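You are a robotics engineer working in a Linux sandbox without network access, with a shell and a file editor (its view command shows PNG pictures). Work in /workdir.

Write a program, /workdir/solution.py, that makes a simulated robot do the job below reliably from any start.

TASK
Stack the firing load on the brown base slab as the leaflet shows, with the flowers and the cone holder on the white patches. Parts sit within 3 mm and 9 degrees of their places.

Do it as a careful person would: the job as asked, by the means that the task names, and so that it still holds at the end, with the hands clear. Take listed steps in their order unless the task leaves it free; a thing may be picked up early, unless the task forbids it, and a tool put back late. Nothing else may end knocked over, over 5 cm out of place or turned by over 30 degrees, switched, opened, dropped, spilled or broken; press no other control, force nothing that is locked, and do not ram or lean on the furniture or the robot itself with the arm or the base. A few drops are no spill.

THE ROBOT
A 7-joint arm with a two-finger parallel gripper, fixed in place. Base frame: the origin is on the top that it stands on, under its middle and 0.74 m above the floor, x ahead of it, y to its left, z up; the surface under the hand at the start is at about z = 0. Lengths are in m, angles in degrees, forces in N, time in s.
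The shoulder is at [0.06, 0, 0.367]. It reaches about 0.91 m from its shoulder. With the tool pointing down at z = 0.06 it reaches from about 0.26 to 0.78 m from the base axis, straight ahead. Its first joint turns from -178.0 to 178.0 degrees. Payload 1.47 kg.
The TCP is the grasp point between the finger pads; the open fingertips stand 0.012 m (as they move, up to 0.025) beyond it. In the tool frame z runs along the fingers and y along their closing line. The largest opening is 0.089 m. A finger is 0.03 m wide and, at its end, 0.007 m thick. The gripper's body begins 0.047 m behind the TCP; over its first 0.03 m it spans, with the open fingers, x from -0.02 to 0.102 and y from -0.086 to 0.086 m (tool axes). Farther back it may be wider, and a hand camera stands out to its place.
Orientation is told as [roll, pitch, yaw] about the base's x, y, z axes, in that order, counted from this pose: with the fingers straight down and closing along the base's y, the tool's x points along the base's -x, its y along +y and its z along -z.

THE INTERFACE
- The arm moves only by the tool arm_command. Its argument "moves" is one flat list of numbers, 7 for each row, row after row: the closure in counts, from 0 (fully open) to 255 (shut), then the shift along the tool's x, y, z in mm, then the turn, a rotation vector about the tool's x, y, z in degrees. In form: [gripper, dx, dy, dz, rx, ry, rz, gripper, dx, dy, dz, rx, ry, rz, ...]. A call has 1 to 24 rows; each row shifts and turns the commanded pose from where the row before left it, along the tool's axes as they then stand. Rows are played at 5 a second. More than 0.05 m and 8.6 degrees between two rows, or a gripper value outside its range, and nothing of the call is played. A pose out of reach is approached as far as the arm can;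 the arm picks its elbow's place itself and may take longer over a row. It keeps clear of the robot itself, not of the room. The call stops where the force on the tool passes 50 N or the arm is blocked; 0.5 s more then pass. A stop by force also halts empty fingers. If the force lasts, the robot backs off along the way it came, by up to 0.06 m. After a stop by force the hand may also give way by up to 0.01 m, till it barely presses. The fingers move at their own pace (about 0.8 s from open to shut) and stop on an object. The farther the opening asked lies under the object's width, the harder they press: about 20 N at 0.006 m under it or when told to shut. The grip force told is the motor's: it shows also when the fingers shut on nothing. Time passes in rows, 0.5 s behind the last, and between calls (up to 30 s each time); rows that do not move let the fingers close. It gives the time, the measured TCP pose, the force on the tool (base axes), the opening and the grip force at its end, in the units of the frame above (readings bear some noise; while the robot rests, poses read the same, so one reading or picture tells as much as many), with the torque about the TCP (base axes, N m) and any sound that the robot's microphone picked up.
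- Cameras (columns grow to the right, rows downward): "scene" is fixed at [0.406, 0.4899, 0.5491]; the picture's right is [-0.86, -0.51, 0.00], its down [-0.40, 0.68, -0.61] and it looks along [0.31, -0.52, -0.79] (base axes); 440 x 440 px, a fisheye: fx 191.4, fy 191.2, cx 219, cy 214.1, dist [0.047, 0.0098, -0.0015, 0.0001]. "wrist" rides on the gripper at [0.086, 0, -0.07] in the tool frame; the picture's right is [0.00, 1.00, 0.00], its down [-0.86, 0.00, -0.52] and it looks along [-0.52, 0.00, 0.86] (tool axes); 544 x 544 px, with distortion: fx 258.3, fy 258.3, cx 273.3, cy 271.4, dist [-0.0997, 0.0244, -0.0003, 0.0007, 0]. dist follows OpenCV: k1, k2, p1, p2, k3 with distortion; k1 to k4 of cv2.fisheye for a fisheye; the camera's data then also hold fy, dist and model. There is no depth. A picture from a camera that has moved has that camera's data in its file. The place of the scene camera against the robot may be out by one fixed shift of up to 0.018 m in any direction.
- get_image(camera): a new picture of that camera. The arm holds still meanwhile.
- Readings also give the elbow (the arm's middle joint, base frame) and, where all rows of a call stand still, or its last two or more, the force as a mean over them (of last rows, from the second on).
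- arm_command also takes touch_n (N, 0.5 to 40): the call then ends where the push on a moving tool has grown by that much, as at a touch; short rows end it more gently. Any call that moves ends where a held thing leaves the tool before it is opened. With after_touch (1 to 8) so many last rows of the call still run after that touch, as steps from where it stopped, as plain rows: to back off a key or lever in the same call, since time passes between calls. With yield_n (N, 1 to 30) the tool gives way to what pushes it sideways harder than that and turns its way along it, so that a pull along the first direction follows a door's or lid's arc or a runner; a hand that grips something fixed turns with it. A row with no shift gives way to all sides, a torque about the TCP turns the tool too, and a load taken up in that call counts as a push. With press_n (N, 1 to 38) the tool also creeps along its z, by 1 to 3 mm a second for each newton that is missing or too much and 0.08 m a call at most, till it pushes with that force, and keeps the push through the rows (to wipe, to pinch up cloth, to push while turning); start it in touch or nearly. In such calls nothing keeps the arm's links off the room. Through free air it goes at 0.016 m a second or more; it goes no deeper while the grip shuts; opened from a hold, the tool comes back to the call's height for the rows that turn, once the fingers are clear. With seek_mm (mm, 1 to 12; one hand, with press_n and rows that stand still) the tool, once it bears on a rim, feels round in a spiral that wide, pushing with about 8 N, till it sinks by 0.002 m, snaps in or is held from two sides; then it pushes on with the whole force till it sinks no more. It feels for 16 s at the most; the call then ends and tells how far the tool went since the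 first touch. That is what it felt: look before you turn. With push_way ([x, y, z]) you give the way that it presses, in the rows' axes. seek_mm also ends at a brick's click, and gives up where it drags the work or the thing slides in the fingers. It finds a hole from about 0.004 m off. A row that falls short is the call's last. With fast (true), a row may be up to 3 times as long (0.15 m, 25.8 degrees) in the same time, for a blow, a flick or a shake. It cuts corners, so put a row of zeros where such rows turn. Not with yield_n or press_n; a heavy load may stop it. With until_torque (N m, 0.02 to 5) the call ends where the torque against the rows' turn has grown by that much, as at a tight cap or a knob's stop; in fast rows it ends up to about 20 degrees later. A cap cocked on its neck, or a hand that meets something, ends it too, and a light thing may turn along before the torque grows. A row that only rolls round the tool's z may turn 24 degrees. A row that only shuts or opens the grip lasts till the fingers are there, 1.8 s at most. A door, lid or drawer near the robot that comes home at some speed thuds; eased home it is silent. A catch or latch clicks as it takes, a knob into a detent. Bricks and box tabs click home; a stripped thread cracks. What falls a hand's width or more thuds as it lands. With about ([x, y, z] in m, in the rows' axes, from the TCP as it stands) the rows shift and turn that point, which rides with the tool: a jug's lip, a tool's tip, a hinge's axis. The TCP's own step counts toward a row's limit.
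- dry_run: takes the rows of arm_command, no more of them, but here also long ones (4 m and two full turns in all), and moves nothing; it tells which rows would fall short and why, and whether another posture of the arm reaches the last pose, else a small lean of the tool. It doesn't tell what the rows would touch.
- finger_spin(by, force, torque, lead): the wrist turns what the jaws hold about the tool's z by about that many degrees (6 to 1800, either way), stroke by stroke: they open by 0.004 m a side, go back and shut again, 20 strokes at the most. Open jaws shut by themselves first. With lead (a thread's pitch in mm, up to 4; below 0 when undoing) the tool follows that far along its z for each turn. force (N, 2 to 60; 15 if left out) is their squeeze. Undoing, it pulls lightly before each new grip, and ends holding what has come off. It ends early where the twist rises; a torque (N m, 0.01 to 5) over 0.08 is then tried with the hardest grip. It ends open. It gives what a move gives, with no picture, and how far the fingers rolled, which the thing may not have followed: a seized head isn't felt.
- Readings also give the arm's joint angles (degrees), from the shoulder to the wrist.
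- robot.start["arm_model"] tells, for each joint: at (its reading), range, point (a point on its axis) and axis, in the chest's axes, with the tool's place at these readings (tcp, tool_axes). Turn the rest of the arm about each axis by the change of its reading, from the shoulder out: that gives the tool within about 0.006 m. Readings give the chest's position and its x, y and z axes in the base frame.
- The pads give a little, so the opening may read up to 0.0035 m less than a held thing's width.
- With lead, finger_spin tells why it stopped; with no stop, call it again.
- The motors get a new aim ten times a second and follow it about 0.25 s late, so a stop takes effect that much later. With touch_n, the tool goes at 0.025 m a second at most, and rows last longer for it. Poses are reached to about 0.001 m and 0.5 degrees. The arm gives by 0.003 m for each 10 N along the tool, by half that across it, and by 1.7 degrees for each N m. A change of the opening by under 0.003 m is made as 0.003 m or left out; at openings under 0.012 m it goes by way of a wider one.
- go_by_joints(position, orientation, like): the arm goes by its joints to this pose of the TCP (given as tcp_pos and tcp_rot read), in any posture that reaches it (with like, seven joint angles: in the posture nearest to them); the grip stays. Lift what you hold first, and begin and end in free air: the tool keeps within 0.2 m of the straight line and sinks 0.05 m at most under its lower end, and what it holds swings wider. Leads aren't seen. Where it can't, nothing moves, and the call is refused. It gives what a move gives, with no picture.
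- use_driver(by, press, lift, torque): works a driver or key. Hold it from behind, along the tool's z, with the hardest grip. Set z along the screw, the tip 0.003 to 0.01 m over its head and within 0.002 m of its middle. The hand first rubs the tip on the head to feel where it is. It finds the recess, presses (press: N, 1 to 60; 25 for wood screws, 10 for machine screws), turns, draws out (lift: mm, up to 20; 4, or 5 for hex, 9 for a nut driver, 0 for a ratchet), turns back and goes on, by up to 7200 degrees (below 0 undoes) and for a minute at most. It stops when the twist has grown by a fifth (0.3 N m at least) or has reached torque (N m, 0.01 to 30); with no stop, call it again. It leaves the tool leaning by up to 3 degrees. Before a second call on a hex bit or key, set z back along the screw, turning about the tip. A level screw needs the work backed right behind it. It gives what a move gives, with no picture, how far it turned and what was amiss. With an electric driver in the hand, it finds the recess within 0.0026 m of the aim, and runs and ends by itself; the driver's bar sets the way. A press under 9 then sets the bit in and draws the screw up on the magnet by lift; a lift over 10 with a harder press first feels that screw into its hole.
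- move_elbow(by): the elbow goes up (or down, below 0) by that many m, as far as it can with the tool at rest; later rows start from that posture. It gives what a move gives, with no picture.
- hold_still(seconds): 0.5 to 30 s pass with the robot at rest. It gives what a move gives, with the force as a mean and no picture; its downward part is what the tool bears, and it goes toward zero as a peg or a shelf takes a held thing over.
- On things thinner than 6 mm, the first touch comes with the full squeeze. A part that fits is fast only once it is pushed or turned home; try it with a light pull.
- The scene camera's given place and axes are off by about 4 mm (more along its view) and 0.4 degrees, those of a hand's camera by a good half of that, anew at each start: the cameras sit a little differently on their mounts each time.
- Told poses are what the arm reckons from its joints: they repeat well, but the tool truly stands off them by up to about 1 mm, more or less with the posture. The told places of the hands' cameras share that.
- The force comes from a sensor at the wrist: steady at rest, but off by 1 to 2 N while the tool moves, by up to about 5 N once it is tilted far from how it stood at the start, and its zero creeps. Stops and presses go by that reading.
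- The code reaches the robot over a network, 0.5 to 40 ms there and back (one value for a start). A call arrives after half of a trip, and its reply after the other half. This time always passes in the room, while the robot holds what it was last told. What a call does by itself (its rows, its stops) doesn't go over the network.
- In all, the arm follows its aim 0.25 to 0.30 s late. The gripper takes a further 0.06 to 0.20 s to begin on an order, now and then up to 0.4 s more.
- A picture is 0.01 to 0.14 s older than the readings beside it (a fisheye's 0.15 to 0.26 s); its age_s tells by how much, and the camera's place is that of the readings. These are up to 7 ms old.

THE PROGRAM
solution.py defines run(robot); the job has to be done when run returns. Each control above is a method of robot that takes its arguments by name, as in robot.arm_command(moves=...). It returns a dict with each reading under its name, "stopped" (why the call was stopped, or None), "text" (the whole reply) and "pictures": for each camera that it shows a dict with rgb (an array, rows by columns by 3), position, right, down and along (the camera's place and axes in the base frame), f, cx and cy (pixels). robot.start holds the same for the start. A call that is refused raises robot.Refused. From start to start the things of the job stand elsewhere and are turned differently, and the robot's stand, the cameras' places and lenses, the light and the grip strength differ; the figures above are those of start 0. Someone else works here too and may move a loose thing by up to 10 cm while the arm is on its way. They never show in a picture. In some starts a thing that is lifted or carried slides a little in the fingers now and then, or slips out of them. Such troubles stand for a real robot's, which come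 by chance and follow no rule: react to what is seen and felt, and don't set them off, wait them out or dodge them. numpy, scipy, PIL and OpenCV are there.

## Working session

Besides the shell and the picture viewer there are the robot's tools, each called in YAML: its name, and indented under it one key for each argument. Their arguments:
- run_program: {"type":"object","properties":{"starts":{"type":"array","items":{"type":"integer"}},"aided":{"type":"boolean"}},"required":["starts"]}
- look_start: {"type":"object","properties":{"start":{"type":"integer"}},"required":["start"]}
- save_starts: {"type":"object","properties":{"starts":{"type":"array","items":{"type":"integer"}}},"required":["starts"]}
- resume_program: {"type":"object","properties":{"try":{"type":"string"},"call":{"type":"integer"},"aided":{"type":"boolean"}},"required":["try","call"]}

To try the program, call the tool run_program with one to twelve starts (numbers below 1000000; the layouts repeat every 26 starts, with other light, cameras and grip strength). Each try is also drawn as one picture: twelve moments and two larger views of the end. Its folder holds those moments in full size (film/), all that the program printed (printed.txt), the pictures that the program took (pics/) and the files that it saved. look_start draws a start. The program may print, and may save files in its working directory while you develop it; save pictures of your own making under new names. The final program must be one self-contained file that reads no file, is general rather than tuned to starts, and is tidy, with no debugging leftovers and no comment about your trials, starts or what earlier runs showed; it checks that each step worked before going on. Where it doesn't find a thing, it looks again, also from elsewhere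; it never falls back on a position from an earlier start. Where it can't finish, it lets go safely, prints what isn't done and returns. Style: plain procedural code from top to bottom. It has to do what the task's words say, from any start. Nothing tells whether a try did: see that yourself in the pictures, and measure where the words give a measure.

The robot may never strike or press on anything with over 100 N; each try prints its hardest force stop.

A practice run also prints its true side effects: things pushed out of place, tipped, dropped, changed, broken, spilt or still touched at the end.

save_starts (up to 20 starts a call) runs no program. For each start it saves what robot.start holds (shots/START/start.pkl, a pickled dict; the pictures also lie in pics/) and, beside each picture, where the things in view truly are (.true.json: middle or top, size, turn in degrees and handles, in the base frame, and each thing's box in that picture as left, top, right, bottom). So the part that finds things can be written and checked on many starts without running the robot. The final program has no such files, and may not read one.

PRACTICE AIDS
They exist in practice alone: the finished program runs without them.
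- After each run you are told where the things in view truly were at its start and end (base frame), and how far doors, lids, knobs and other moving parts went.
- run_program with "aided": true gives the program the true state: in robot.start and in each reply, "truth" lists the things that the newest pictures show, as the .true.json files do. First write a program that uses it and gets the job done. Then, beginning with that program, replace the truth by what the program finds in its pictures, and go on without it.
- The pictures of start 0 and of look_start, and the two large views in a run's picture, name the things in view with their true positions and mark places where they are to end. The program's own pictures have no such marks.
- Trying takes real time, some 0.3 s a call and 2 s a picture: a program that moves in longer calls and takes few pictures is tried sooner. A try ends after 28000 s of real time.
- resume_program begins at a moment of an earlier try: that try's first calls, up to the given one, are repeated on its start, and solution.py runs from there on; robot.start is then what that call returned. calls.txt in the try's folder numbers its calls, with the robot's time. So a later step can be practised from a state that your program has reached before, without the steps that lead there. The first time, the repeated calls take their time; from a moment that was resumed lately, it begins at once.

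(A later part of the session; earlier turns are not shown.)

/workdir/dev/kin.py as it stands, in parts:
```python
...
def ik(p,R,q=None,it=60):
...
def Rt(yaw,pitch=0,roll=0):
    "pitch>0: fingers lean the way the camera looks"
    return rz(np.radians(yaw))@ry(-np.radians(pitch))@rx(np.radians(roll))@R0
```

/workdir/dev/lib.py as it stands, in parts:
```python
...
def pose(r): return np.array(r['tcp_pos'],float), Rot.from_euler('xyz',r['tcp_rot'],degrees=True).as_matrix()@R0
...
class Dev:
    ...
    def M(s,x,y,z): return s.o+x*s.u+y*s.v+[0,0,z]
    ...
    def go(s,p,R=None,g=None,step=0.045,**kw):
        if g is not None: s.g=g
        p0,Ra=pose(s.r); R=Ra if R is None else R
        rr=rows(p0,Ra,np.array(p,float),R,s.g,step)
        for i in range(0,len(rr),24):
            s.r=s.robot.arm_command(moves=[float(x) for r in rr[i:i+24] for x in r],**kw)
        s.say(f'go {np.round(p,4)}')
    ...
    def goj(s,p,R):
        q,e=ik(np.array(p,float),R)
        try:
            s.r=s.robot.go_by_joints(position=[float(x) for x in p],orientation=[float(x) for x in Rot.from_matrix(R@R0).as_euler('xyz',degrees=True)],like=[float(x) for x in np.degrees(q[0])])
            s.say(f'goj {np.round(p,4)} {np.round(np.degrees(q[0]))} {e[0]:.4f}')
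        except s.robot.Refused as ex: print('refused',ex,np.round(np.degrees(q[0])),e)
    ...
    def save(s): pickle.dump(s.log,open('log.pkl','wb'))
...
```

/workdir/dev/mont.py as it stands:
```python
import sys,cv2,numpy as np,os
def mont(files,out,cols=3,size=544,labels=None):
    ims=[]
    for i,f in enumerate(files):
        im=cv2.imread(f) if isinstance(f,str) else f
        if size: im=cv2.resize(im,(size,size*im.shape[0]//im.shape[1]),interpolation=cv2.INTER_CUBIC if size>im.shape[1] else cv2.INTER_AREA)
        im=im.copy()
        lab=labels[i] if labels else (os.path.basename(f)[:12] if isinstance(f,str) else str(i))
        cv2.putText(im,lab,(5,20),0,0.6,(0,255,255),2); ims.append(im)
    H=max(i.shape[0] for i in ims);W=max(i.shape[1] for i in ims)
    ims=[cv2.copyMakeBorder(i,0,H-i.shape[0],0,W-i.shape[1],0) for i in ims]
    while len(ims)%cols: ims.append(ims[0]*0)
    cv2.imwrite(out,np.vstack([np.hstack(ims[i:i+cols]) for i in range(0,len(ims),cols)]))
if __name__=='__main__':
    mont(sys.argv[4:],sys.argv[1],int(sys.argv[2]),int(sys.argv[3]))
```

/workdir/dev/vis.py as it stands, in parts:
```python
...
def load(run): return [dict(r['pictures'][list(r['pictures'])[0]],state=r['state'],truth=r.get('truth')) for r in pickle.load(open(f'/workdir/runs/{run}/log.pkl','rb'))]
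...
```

```bash
cd /workdir; python dev/mont.py /tmp/m1.png 5 330 $(for i in 0 1 2 3 4 5 6 7 8 9 10 11 12 14 15 16 17 18 19 20 21 22 23 24 25; do echo shots/$i/pics/000_wrist.png; done); python dev/mont.py /tmp/m2.png 5 330 $(for i in 0 1 2 3 4 5 6 7 8 9 10 11 12 14 15 16 17 18 19 20 21 22 23 24 25; do echo shots/$i/pics/000_scene.png; done)
python - <<'E'
import pickle,json,numpy as np
for i in range(26):
    if i==13: continue
    s=pickle.load(open(f'shots/{i}/start.pkl','rb'))
    T=json.load(open(f'shots/{i}/pics/000_scene.true.json'))['things']
    b=[t for t in T if 'shelf' in t['name']]
    yaw=b[0]['yaw'];a=np.radians(yaw);u=np.array([np.cos(a),np.sin(a)])
    o=(np.array(b[0]['centre'])+b[-1]['centre'])[:2]/2+0.25*u
    print(i,len(T),s['tcp_pos'],s['tcp_rot'],s['joint angles'],'mat',o.round(3),yaw)
E
```

```text
0 16 [0.4603, -0.0446, 0.3023] [-0.1, 0.1, 0.0] [-93.1, -50.6, 70.4, 129.1, 47.9, 78.5, 135.2] mat [0.556 0.018] 135.0
1 15 [0.4178, 0.1988, 0.3309] [0.0, 0.0, 0.0] [68.7, -14.5, -36.9, 128.3, -9.7, 63.7, -142.9] mat [ 0.513 -0.202] 45.0
2 16 [0.4153, -0.2047, 0.3394] [0.0, 0.0, 0.0] [-47.4, -12.3, 16.3, 127.4, 3.8, 64.4, 146.9] mat [ 0.62  -0.053] 135.0
3 16 [0.4585, 0.0639, 0.3079] [0.0, 0.0, 0.0] [88.1, -37.4, -68.2, 130.0, -36.8, 70.3, -141.0] mat [ 0.626 -0.053] 135.0
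4 16 [0.5092, -0.1605, 0.2732] [0.1, 0.0, 0.0] [2.6, 5.2, -22.7, 120.5, 2.5, 54.8, 158.4] mat [ 0.469 -0.341] 91.0
5 16 [0.4583, 0.0641, 0.2877] [0.0, 0.0, 0.0] [87.1, -33.8, -70.0, 132.3, -35.1, 65.2, -142.9] mat [0.554 0.022] 134.0
6 16 [0.4705, 0.0027, 0.3185] [0.0, 0.0, 0.0] [-92.6, 48.0, 110.2, 126.4, -45.3, 79.1, -142.9] mat [ 0.626 -0.053] 135.0
7 16 [0.2556, 0.2497, 0.2924] [0.1, 0.0, 0.1] [45.2, -28.4, 6.3, 149.4, 3.5, 58.9, -131.2] mat [ 0.625 -0.05 ] 135.0
8 16 [0.3046, 0.2924, 0.2787] [0.0, 0.0, 0.0] [43.3, -13.6, 6.6, 139.5, 1.9, 54.0, -131.4] mat [0.48  0.406] 180.0
9 16 [0.2928, -0.4252, 0.2768] [-0.1, 0.0, 0.1] [-58.5, 5.9, -2.8, 118.5, 0.3, 55.5, 118.4] mat [ 0.45  -0.421] 90.0
10 16 [0.455, -0.0853, 0.3332] [0.0, 0.0, 0.1] [-100.9, -53.8, 66.9, 125.2, 48.1, 85.3, 127.9] mat [ 0.626 -0.053] 135.0
11 16 [0.0397, 0.5325, 0.304] [0.0, 0.0, 0.0] [87.0, 13.1, 5.7, 104.5, -1.5, 62.5, -86.8] mat [0.43  0.456] 180.0
12 16 [0.3552, 0.2623, 0.2881] [0.0, 0.0, 0.0] [36.7, -11.6, 4.7, 136.0, 1.1, 55.6, -139.3] mat [0.557 0.019] 136.0
14 16 [0.4216, -0.1118, 0.3449] [-0.1, 0.2, 0.0] [-43.7, -19.8, 23.9, 132.1, 8.4, 66.6, 155.5] mat [ 0.456 -0.439] 89.0
15 16 [0.41, 0.2161, 0.3602] [0.1, -0.1, 0.0] [50.9, -13.1, -17.7, 124.6, -4.2, 67.8, -144.8] mat [0.43  0.456] 180.0
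16 16 [0.0835, 0.356, 0.2935] [0.1, -0.1, 0.0] [79.6, -19.9, 6.3, 142.5, 2.5, 57.1, -95.8] mat [0.429 0.455] 179.0
17 16 [0.4627, 0.0088, 0.2929] [0.0, 0.0, 0.0] [73.9, -28.3, -66.2, 132.5, -29.2, 63.0, -155.3] mat [ 0.626 -0.053] 135.0
18 16 [0.4415, -0.1404, 0.304] [-0.1, -0.1, 0.2] [-108.7, -52.9, 70.6, 128.1, 49.7, 80.4, 119.9] mat [ 0.626 -0.053] 135.0
19 16 [0.4396, 0.0709, 0.3145] [0.0, -0.1, 0.0] [85.9, -40.6, -63.6, 132.4, -37.7, 72.5, -137.9] mat [ 0.634 -0.051] 134.0
20 16 [0.2614, 0.3101, 0.2592] [-0.1, 0.0, 0.0] [49.3, -14.1, 7.6, 143.4, 2.4, 50.6, -124.8] mat [ 0.626 -0.053] 135.0
21 16 [0.474, 0.2463, 0.2981] [0.0, 0.0, 0.1] [12.3, 4.1, 18.9, 117.2, -1.6, 58.8, -148.2] mat [ 0.619 -0.047] 136.0
22 16 [0.3325, 0.2431, 0.2643] [0.0, 0.0, 0.0] [41.6, -15.4, 0.2, 143.9, 0.1, 51.6, -138.3] mat [0.556 0.018] 135.0
23 16 [0.4341, -0.1614, 0.2991] [0.0, 0.0, 0.0] [-46.8, -10.9, 22.4, 132.5, 4.9, 57.6, 152.7] mat [ 0.626 -0.053] 135.0
24 16 [0.3989, -0.2471, 0.3408] [0.0, 0.0, 0.0] [-30.6, -10.1, -5.2, 125.5, -1.0, 64.5, 144.7] mat [ 0.626 -0.053] 135.0
25 16 [0.5336, 0.0078, 0.3074] [0.1, 0.0, 0.0] [-78.2, 40.0, 94.7, 115.2, -41.8, 73.8, -148.2] mat [ 0.519 -0.214] 46.0
```

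View /tmp/m1.png

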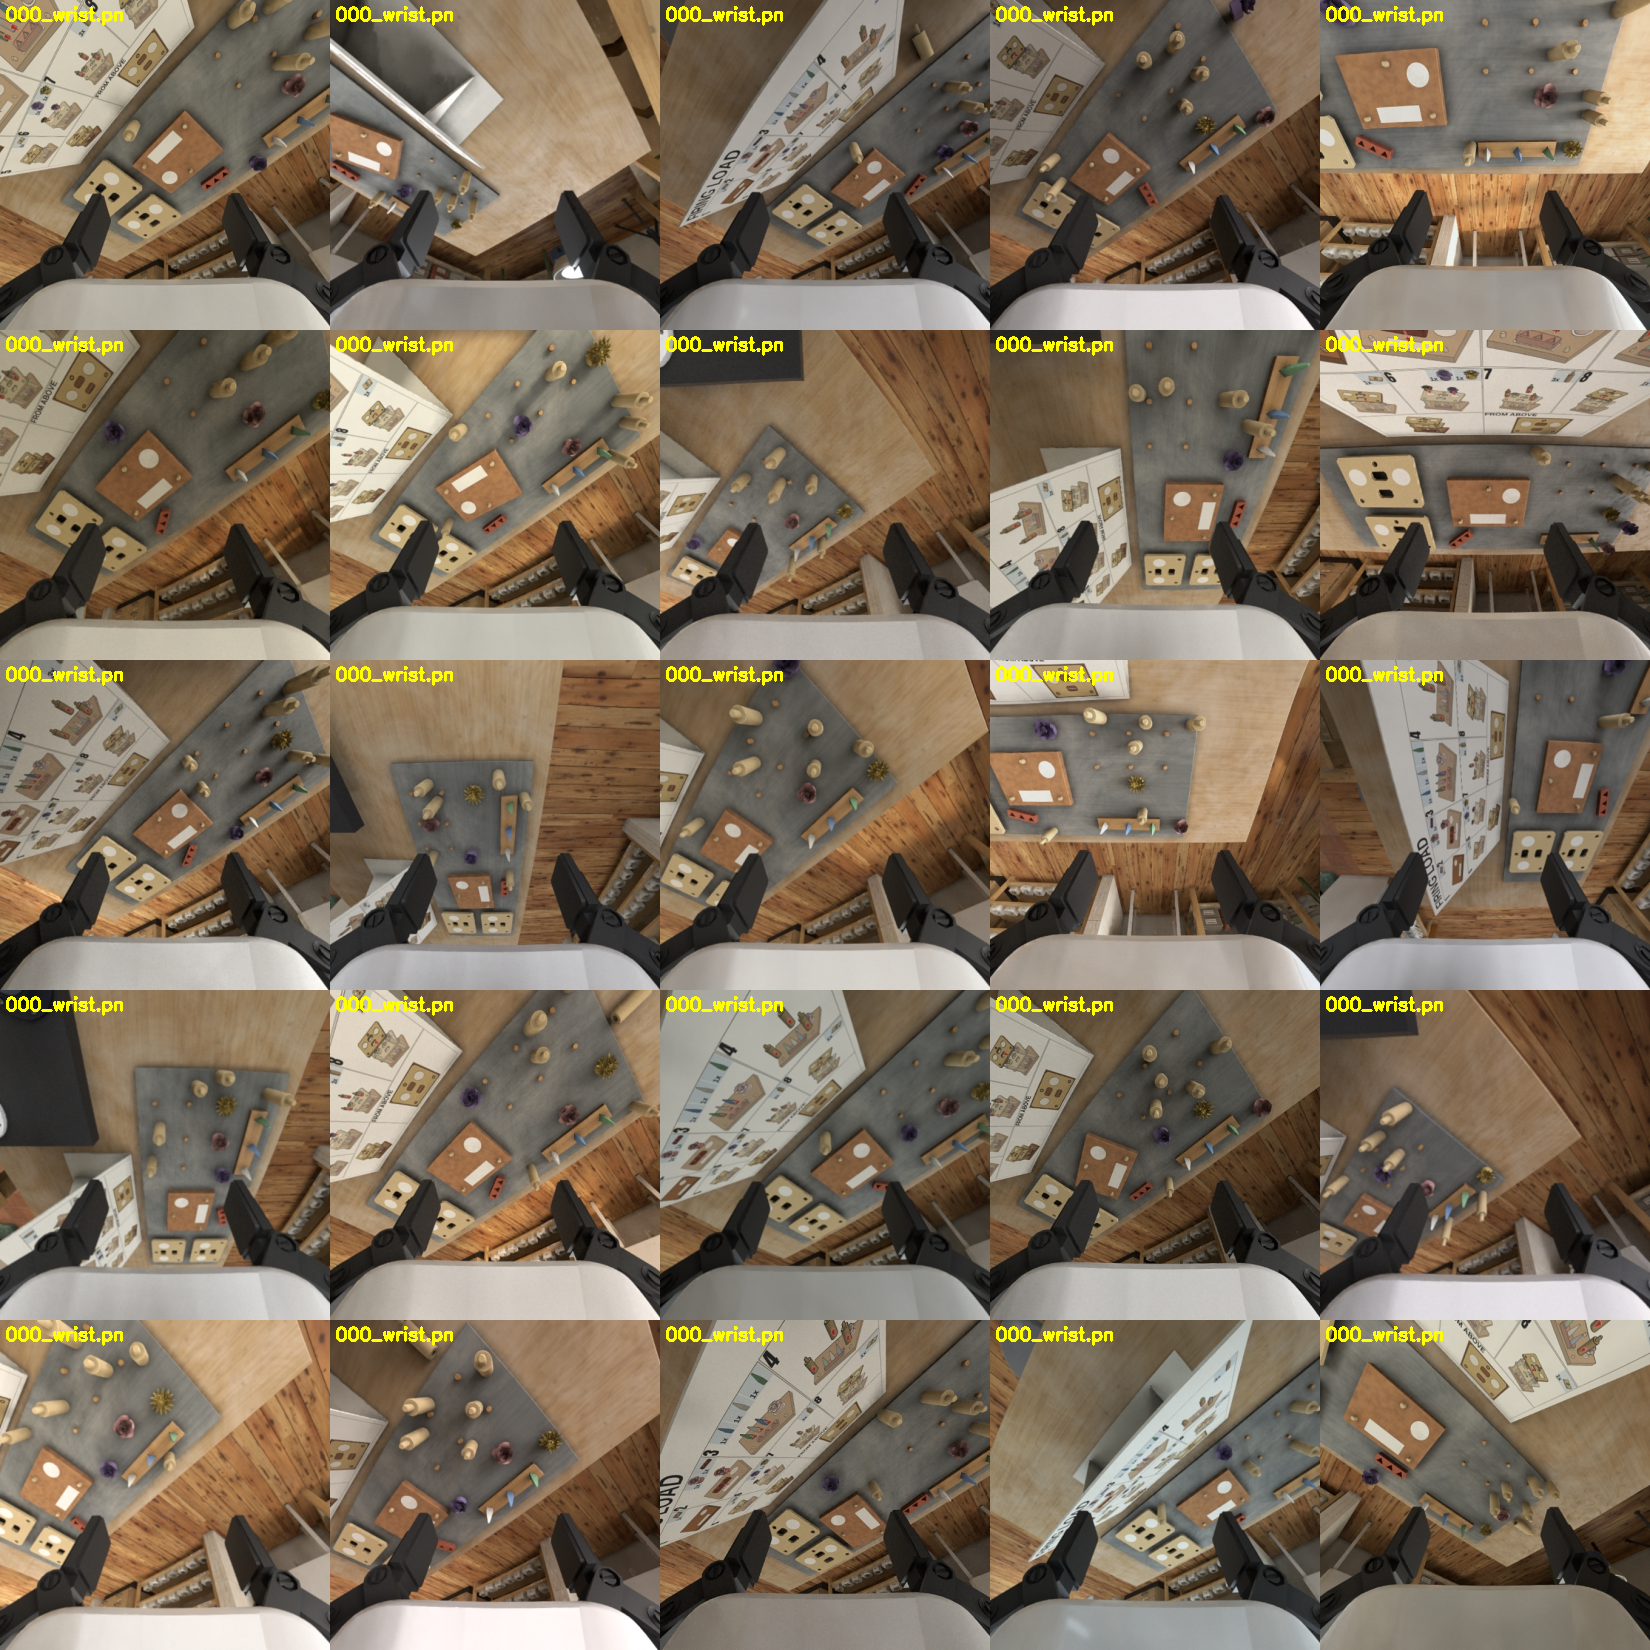

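View /tmp/m2.png

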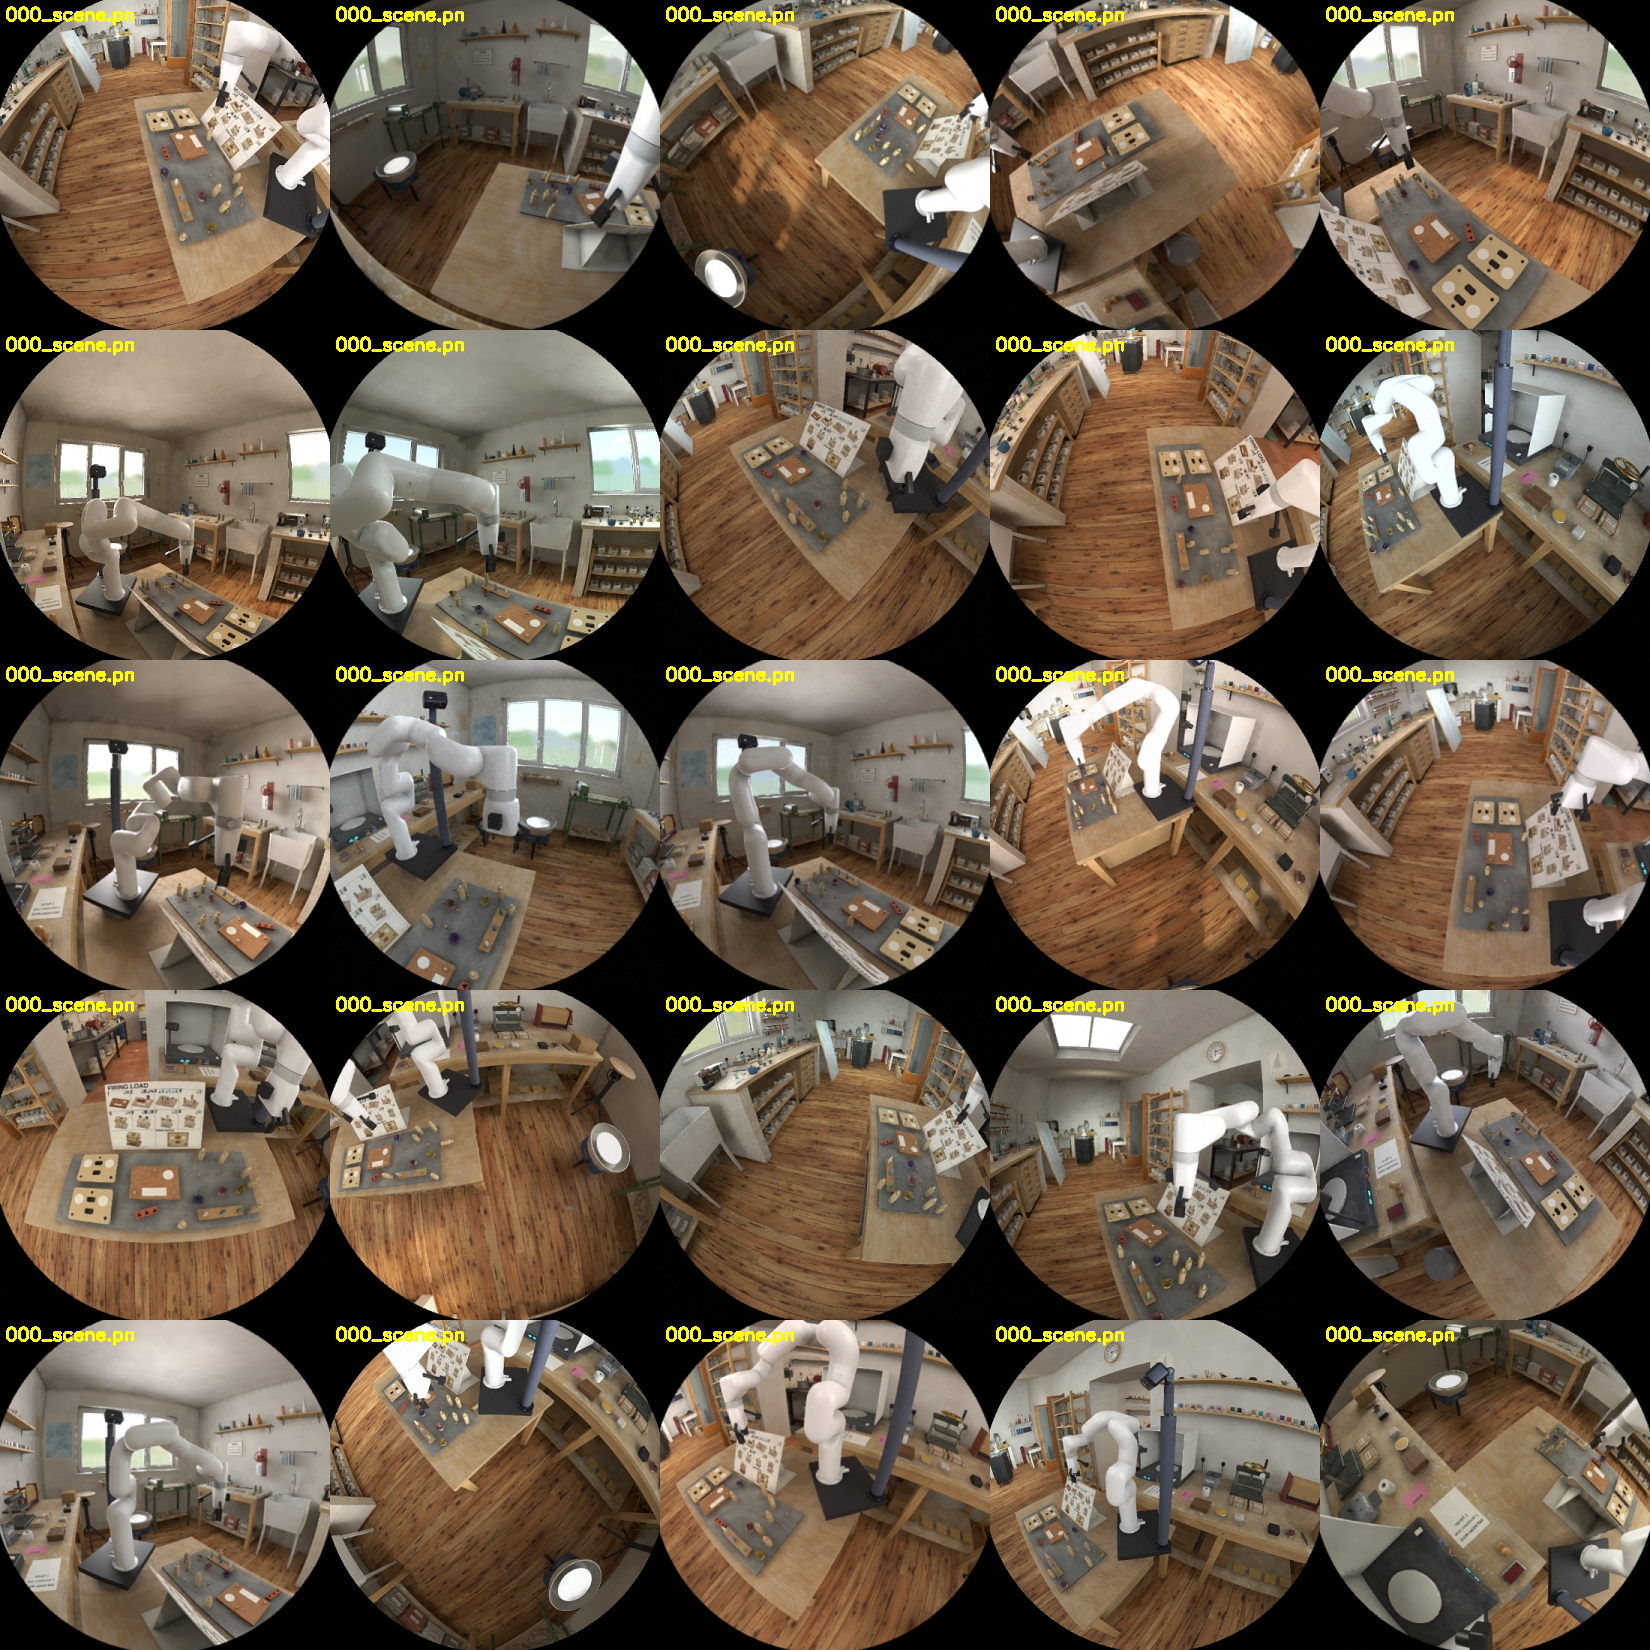

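```bash
cd /workdir; cat > solution.py <<'E'
import sys; sys.path.insert(0,'/workdir/dev')
from lib import *
Dev.say=lambda s,tag: print(tag,s.r['stopped']) if s.r['stopped'] or 'out of reach' in s.r['text'] else None
CAM=np.array([0.086,0,-0.07]); RAY=np.array([-np.sin(np.radians(14)),0,np.cos(np.radians(14))])
def run(robot):
    d=Dev(robot); Z=np.array([0,0,1.])
    def snap(tag):
        r=robot.get_image(camera='wrist'); r['state']={k:v for k,v in d.r.items() if k not in('pictures','truth')}; r['state']['tag']=tag; d.log.append(r)
    def look(t,dist,dyaw=0,pitch=-14,tag='',yaw=None):
        nat=np.degrees(np.arctan2(t[1],t[0]-0.06))+180
        C=[(y,p) for y in range(-150,151,15) for p in (-50,-41,-32,-23,-14,-5,4,13,22)]
        if yaw is not None: dyaw=(yaw-nat+180)%360-180
        R=np.array([Rt(nat+y,p) for y,p in C]); P=t-R@(CAM+dist*RAY)
        q,e=ik(P,R)
        cost=np.array([abs(y-dyaw)/3+abs(p-pitch) for y,p in C])+1e4*((e>3e-4)|(abs(q[:,6])>2.9)|(q[:,3]>2.8)|(q[:,3]<0.55)|(P[:,2]<0.14))
        i=cost.argmin(); 
        if cost[i]>1e4: print('no view',tag); return
        d.goj(P[i],R[i]); snap(tag)
    p,R=pose(d.r); d.go([p[0],p[1],0.44])
    for az in (50,0,-50) if p[1]>0 else (-50,0,50):
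        a=np.radians(az); d.goj([0.06+0.5*np.cos(a),0.5*np.sin(a),0.46],Rt(az+180,-18)); snap('sweep')
    for x,y in [(-0.25,0),(-0.05,-0.07),(0.08,0.08),(0.22,-0.09),(0.42,-0.03),(0.31,0.15)]:
        look(d.M(x,y,0.012),0.37,tag='mat',yaw=d.yaw+90)
    d.goj(d.M(0,0.03,0.27),Rt(d.yaw+90,22)); snap('leaflet')
    s=np.array([t for t in d.truth if 'slab' in t['name']][0]['centre'])
    for dy,p in [(-135,-14),(-45,13),(45,-41),(135,-5)]:
        look(s,0.22,dy,p,'slab')
    d.save()
E
```

```text
(no output)
```

run_program:
  starts: [1,2,3]
  aided: true

```text
start 1: the program ran to its end; ended at 34 s after 29 calls; force stops 0; side effects: none; picture: runs/010_start1/film.png
truly, at the start (base frame, m): kiln base slab middle [0.512, -0.17, 0.026], turned 65.0 degrees; tall kiln prop middle [0.603, 0.112, 0.056], turned 15.0 degrees; tall kiln prop middle [0.783, -0.044, 0.056], turned 140.0 degrees; tall kiln prop middle [0.709, 0.126, 0.056], turned -143.0 degrees; kiln shelf board middle [0.395, -0.437, 0.029], turned 45.0 degrees; short kiln prop middle [0.684, -0.194, 0.047], turned -35.0 degrees; short kiln prop middle [0.665, 0.021, 0.047], turned 45.0 degrees; short kiln prop middle [0.691, 0.06, 0.047], turned -159.0 degrees; kiln shelf board middle [0.278, -0.32, 0.029], turned 45.0 degrees; unfired rose middle [0.722, -0.035, 0.03], turned 45.0 degrees; unfired dahlia middle [0.823, 0.051, 0.028], turned -90.0 degrees; unfired peony middle [0.661, -0.095, 0.03], turned 45.0 degrees; cone holder middle [0.59, -0.279, 0.02], turned 45.0 degrees; white firing cone middle [0.72, -0.154, 0.041], turned 45.0 degrees; firing load leaflet middle [0.311, 0.0, 0.133], turned 45.0 degrees
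truly, at the end (base frame, m): kiln base slab middle [0.512, -0.17, 0.026], turned 65.0 degrees; tall kiln prop middle [0.603, 0.112, 0.056], turned 15.0 degrees; tall kiln prop middle [0.783, -0.044, 0.056], turned 140.0 degrees; tall kiln prop middle [0.709, 0.126, 0.056], turned -143.0 degrees; kiln shelf board middle [0.395, -0.437, 0.029], turned 45.0 degrees; short kiln prop middle [0.684, -0.194, 0.047], turned -35.0 degrees; short kiln prop middle [0.665, 0.021, 0.047], turned 45.0 degrees; short kiln prop middle [0.691, 0.06, 0.047], turned -159.0 degrees; kiln shelf board middle [0.278, -0.32, 0.029], turned 45.0 degrees; unfired rose middle [0.722, -0.035, 0.03], turned 45.0 degrees; unfired dahlia middle [0.823, 0.051, 0.028], turned -90.0 degrees; unfired peony middle [0.661, -0.095, 0.03], turned 45.0 degrees; cone holder middle [0.59, -0.279, 0.02], turned 45.0 degrees; white firing cone middle [0.72, -0.154, 0.041], turned 45.0 degrees; blue firing cone middle [0.769, -0.104, 0.041], turned 45.0 degrees; kiln ware board middle [0.513, -0.202, 0.012], turned 45.0 degrees

start 2: the program ran to its end; ended at 37 s after 29 calls; force stops 0; side effects: none; picture: runs/010_start2/film.png
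truly, at the start (base frame, m): kiln base slab middle [0.628, -0.076, 0.026], turned 142.0 degrees; tall kiln prop middle [0.509, -0.128, 0.056], turned 27.0 degrees; tall kiln prop middle [0.441, 0.303, 0.056], turned 140.0 degrees; tall kiln prop middle [0.293, 0.175, 0.056], turned -116.0 degrees; kiln shelf board middle [0.855, -0.172, 0.029], turned 135.0 degrees; short kiln prop middle [0.263, -0.002, 0.013], turned -50.0 degrees; short kiln prop middle [0.348, 0.089, 0.047], turned -2.0 degrees; short kiln prop middle [0.389, 0.144, 0.047], turned -120.0 degrees; kiln shelf board middle [0.738, -0.288, 0.029], turned 135.0 degrees; unfired rose middle [0.442, 0.174, 0.03], turned -135.0 degrees; unfired dahlia middle [0.381, 0.223, 0.028], turned -80.0 degrees; unfired peony middle [0.516, 0.133, 0.03], turned -131.0 degrees; cone holder middle [0.643, 0.088, 0.02], turned 159.0 degrees; green firing cone middle [0.477, 0.255, 0.041], turned 135.0 degrees; white firing cone middle [0.575, 0.155, 0.041], turned 135.0 degrees; blue firing cone middle [0.526, 0.205, 0.041], turned 135.0 degrees
truly, at the end (base frame, m): kiln base slab middle [0.628, -0.076, 0.026], turned 142.0 degrees; tall kiln prop middle [0.509, -0.128, 0.056], turned 27.0 degrees; tall kiln prop middle [0.441, 0.303, 0.056], turned 140.0 degrees; tall kiln prop middle [0.293, 0.175, 0.056], turned -116.0 degrees; kiln shelf board middle [0.855, -0.172, 0.029], turned 135.0 degrees; short kiln prop middle [0.263, -0.002, 0.013], turned -50.0 degrees; short kiln prop middle [0.348, 0.089, 0.047], turned -2.0 degrees; short kiln prop middle [0.389, 0.144, 0.047], turned -120.0 degrees; kiln shelf board middle [0.738, -0.288, 0.029], turned 135.0 degrees; unfired rose middle [0.442, 0.174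, 0.03], turned -135.0 degrees; unfired dahlia middle [0.381, 0.223, 0.028], turned -80.0 degrees; unfired peony middle [0.516, 0.133, 0.03], turned -131.0 degrees; cone holder middle [0.643, 0.088, 0.02], turned 159.0 degrees; kiln ware board middle [0.621, -0.052, 0.012], turned 135.0 degrees; firing load leaflet middle [0.418, -0.258, 0.133], turned 137.0 degrees

start 3: the program ran to its end; ended at 39 s after 29 calls; force stops 0; side effects: none; picture: runs/010_start3/film.png
truly, at the start (base frame, m): kiln base slab middle [0.612, -0.067, 0.026], turned 135.0 degrees; tall kiln prop middle [0.644, -0.215, 0.056], turned 89.0 degrees; tall kiln prop middle [0.35, 0.046, 0.056], turned 135.0 degrees; tall kiln prop middle [0.322, 0.099, 0.056], turned 94.0 degrees; kiln shelf board middle [0.861, -0.171, 0.029], turned 135.0 degrees; short kiln prop middle [0.564, -0.209, 0.047], turned 122.0 degrees; short kiln prop middle [0.431, 0.126, 0.047], turned -163.0 degrees; short kiln prop middle [0.37, 0.149, 0.047], turned 160.0 degrees; kiln shelf board middle [0.745, -0.288, 0.029], turned 135.0 degrees; unfired rose middle [0.454, 0.318, 0.03], turned 139.0 degrees; unfired dahlia middle [0.476, 0.18, 0.028], turned -39.0 degrees; unfired peony middle [0.259, 0.219, 0.021], turned 93.0 degrees; cone holder middle [0.69, 0.043, 0.02], turned -158.0 degrees; green firing cone middle [0.479, 0.253, 0.041], turned 135.0 degrees; white firing cone middle [0.578, 0.154, 0.041], turned 135.0 degrees; blue firing cone middle [0.529, 0.204, 0.041], turned 135.0 degrees
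truly, at the end (base frame, m): kiln base slab middle [0.612, -0.067, 0.026], turned 135.0 degrees; tall kiln prop middle [0.644, -0.215, 0.056], turned 89.0 degrees; tall kiln prop middle [0.35, 0.046, 0.056], turned 135.0 degrees; tall kiln prop middle [0.322, 0.099, 0.056], turned 94.0 degrees; kiln shelf board middle [0.861, -0.171, 0.029], turned 135.0 degrees; short kiln prop middle [0.564, -0.209, 0.047], turned 122.0 degrees; short kiln prop middle [0.431, 0.126, 0.047], turned -163.0 degrees; short kiln prop middle [0.37, 0.149, 0.047], turned 160.0 degrees; kiln shelf board middle [0.745, -0.288, 0.029], turned 135.0 degrees; unfired rose middle [0.454, 0.318, 0.03], turned 139.0 degrees; unfired dahlia middle [0.476, 0.18, 0.028], turned -39.0 degrees; unfired peony middle [0.259, 0.219, 0.021], turned 93.0 degrees; cone holder middle [0.69, 0.043, 0.02], turned -158.0 degrees; green firing cone middle [0.479, 0.253, 0.041], turned 135.0 degrees; kiln ware board middle [0.626, -0.053, 0.012], turned 135.0 degrees; firing load leaflet middle [0.425, -0.258, 0.133], turned 133.0 degrees
```

```bash
cd /workdir; cat runs/010_start{1,2,3}/printed.txt; python dev/mont.py /tmp/m1.png 4 440 $(ls runs/010_start2/pics/*wrist.png | tail -n +2 | head -12)
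```

```text
(no output)
```

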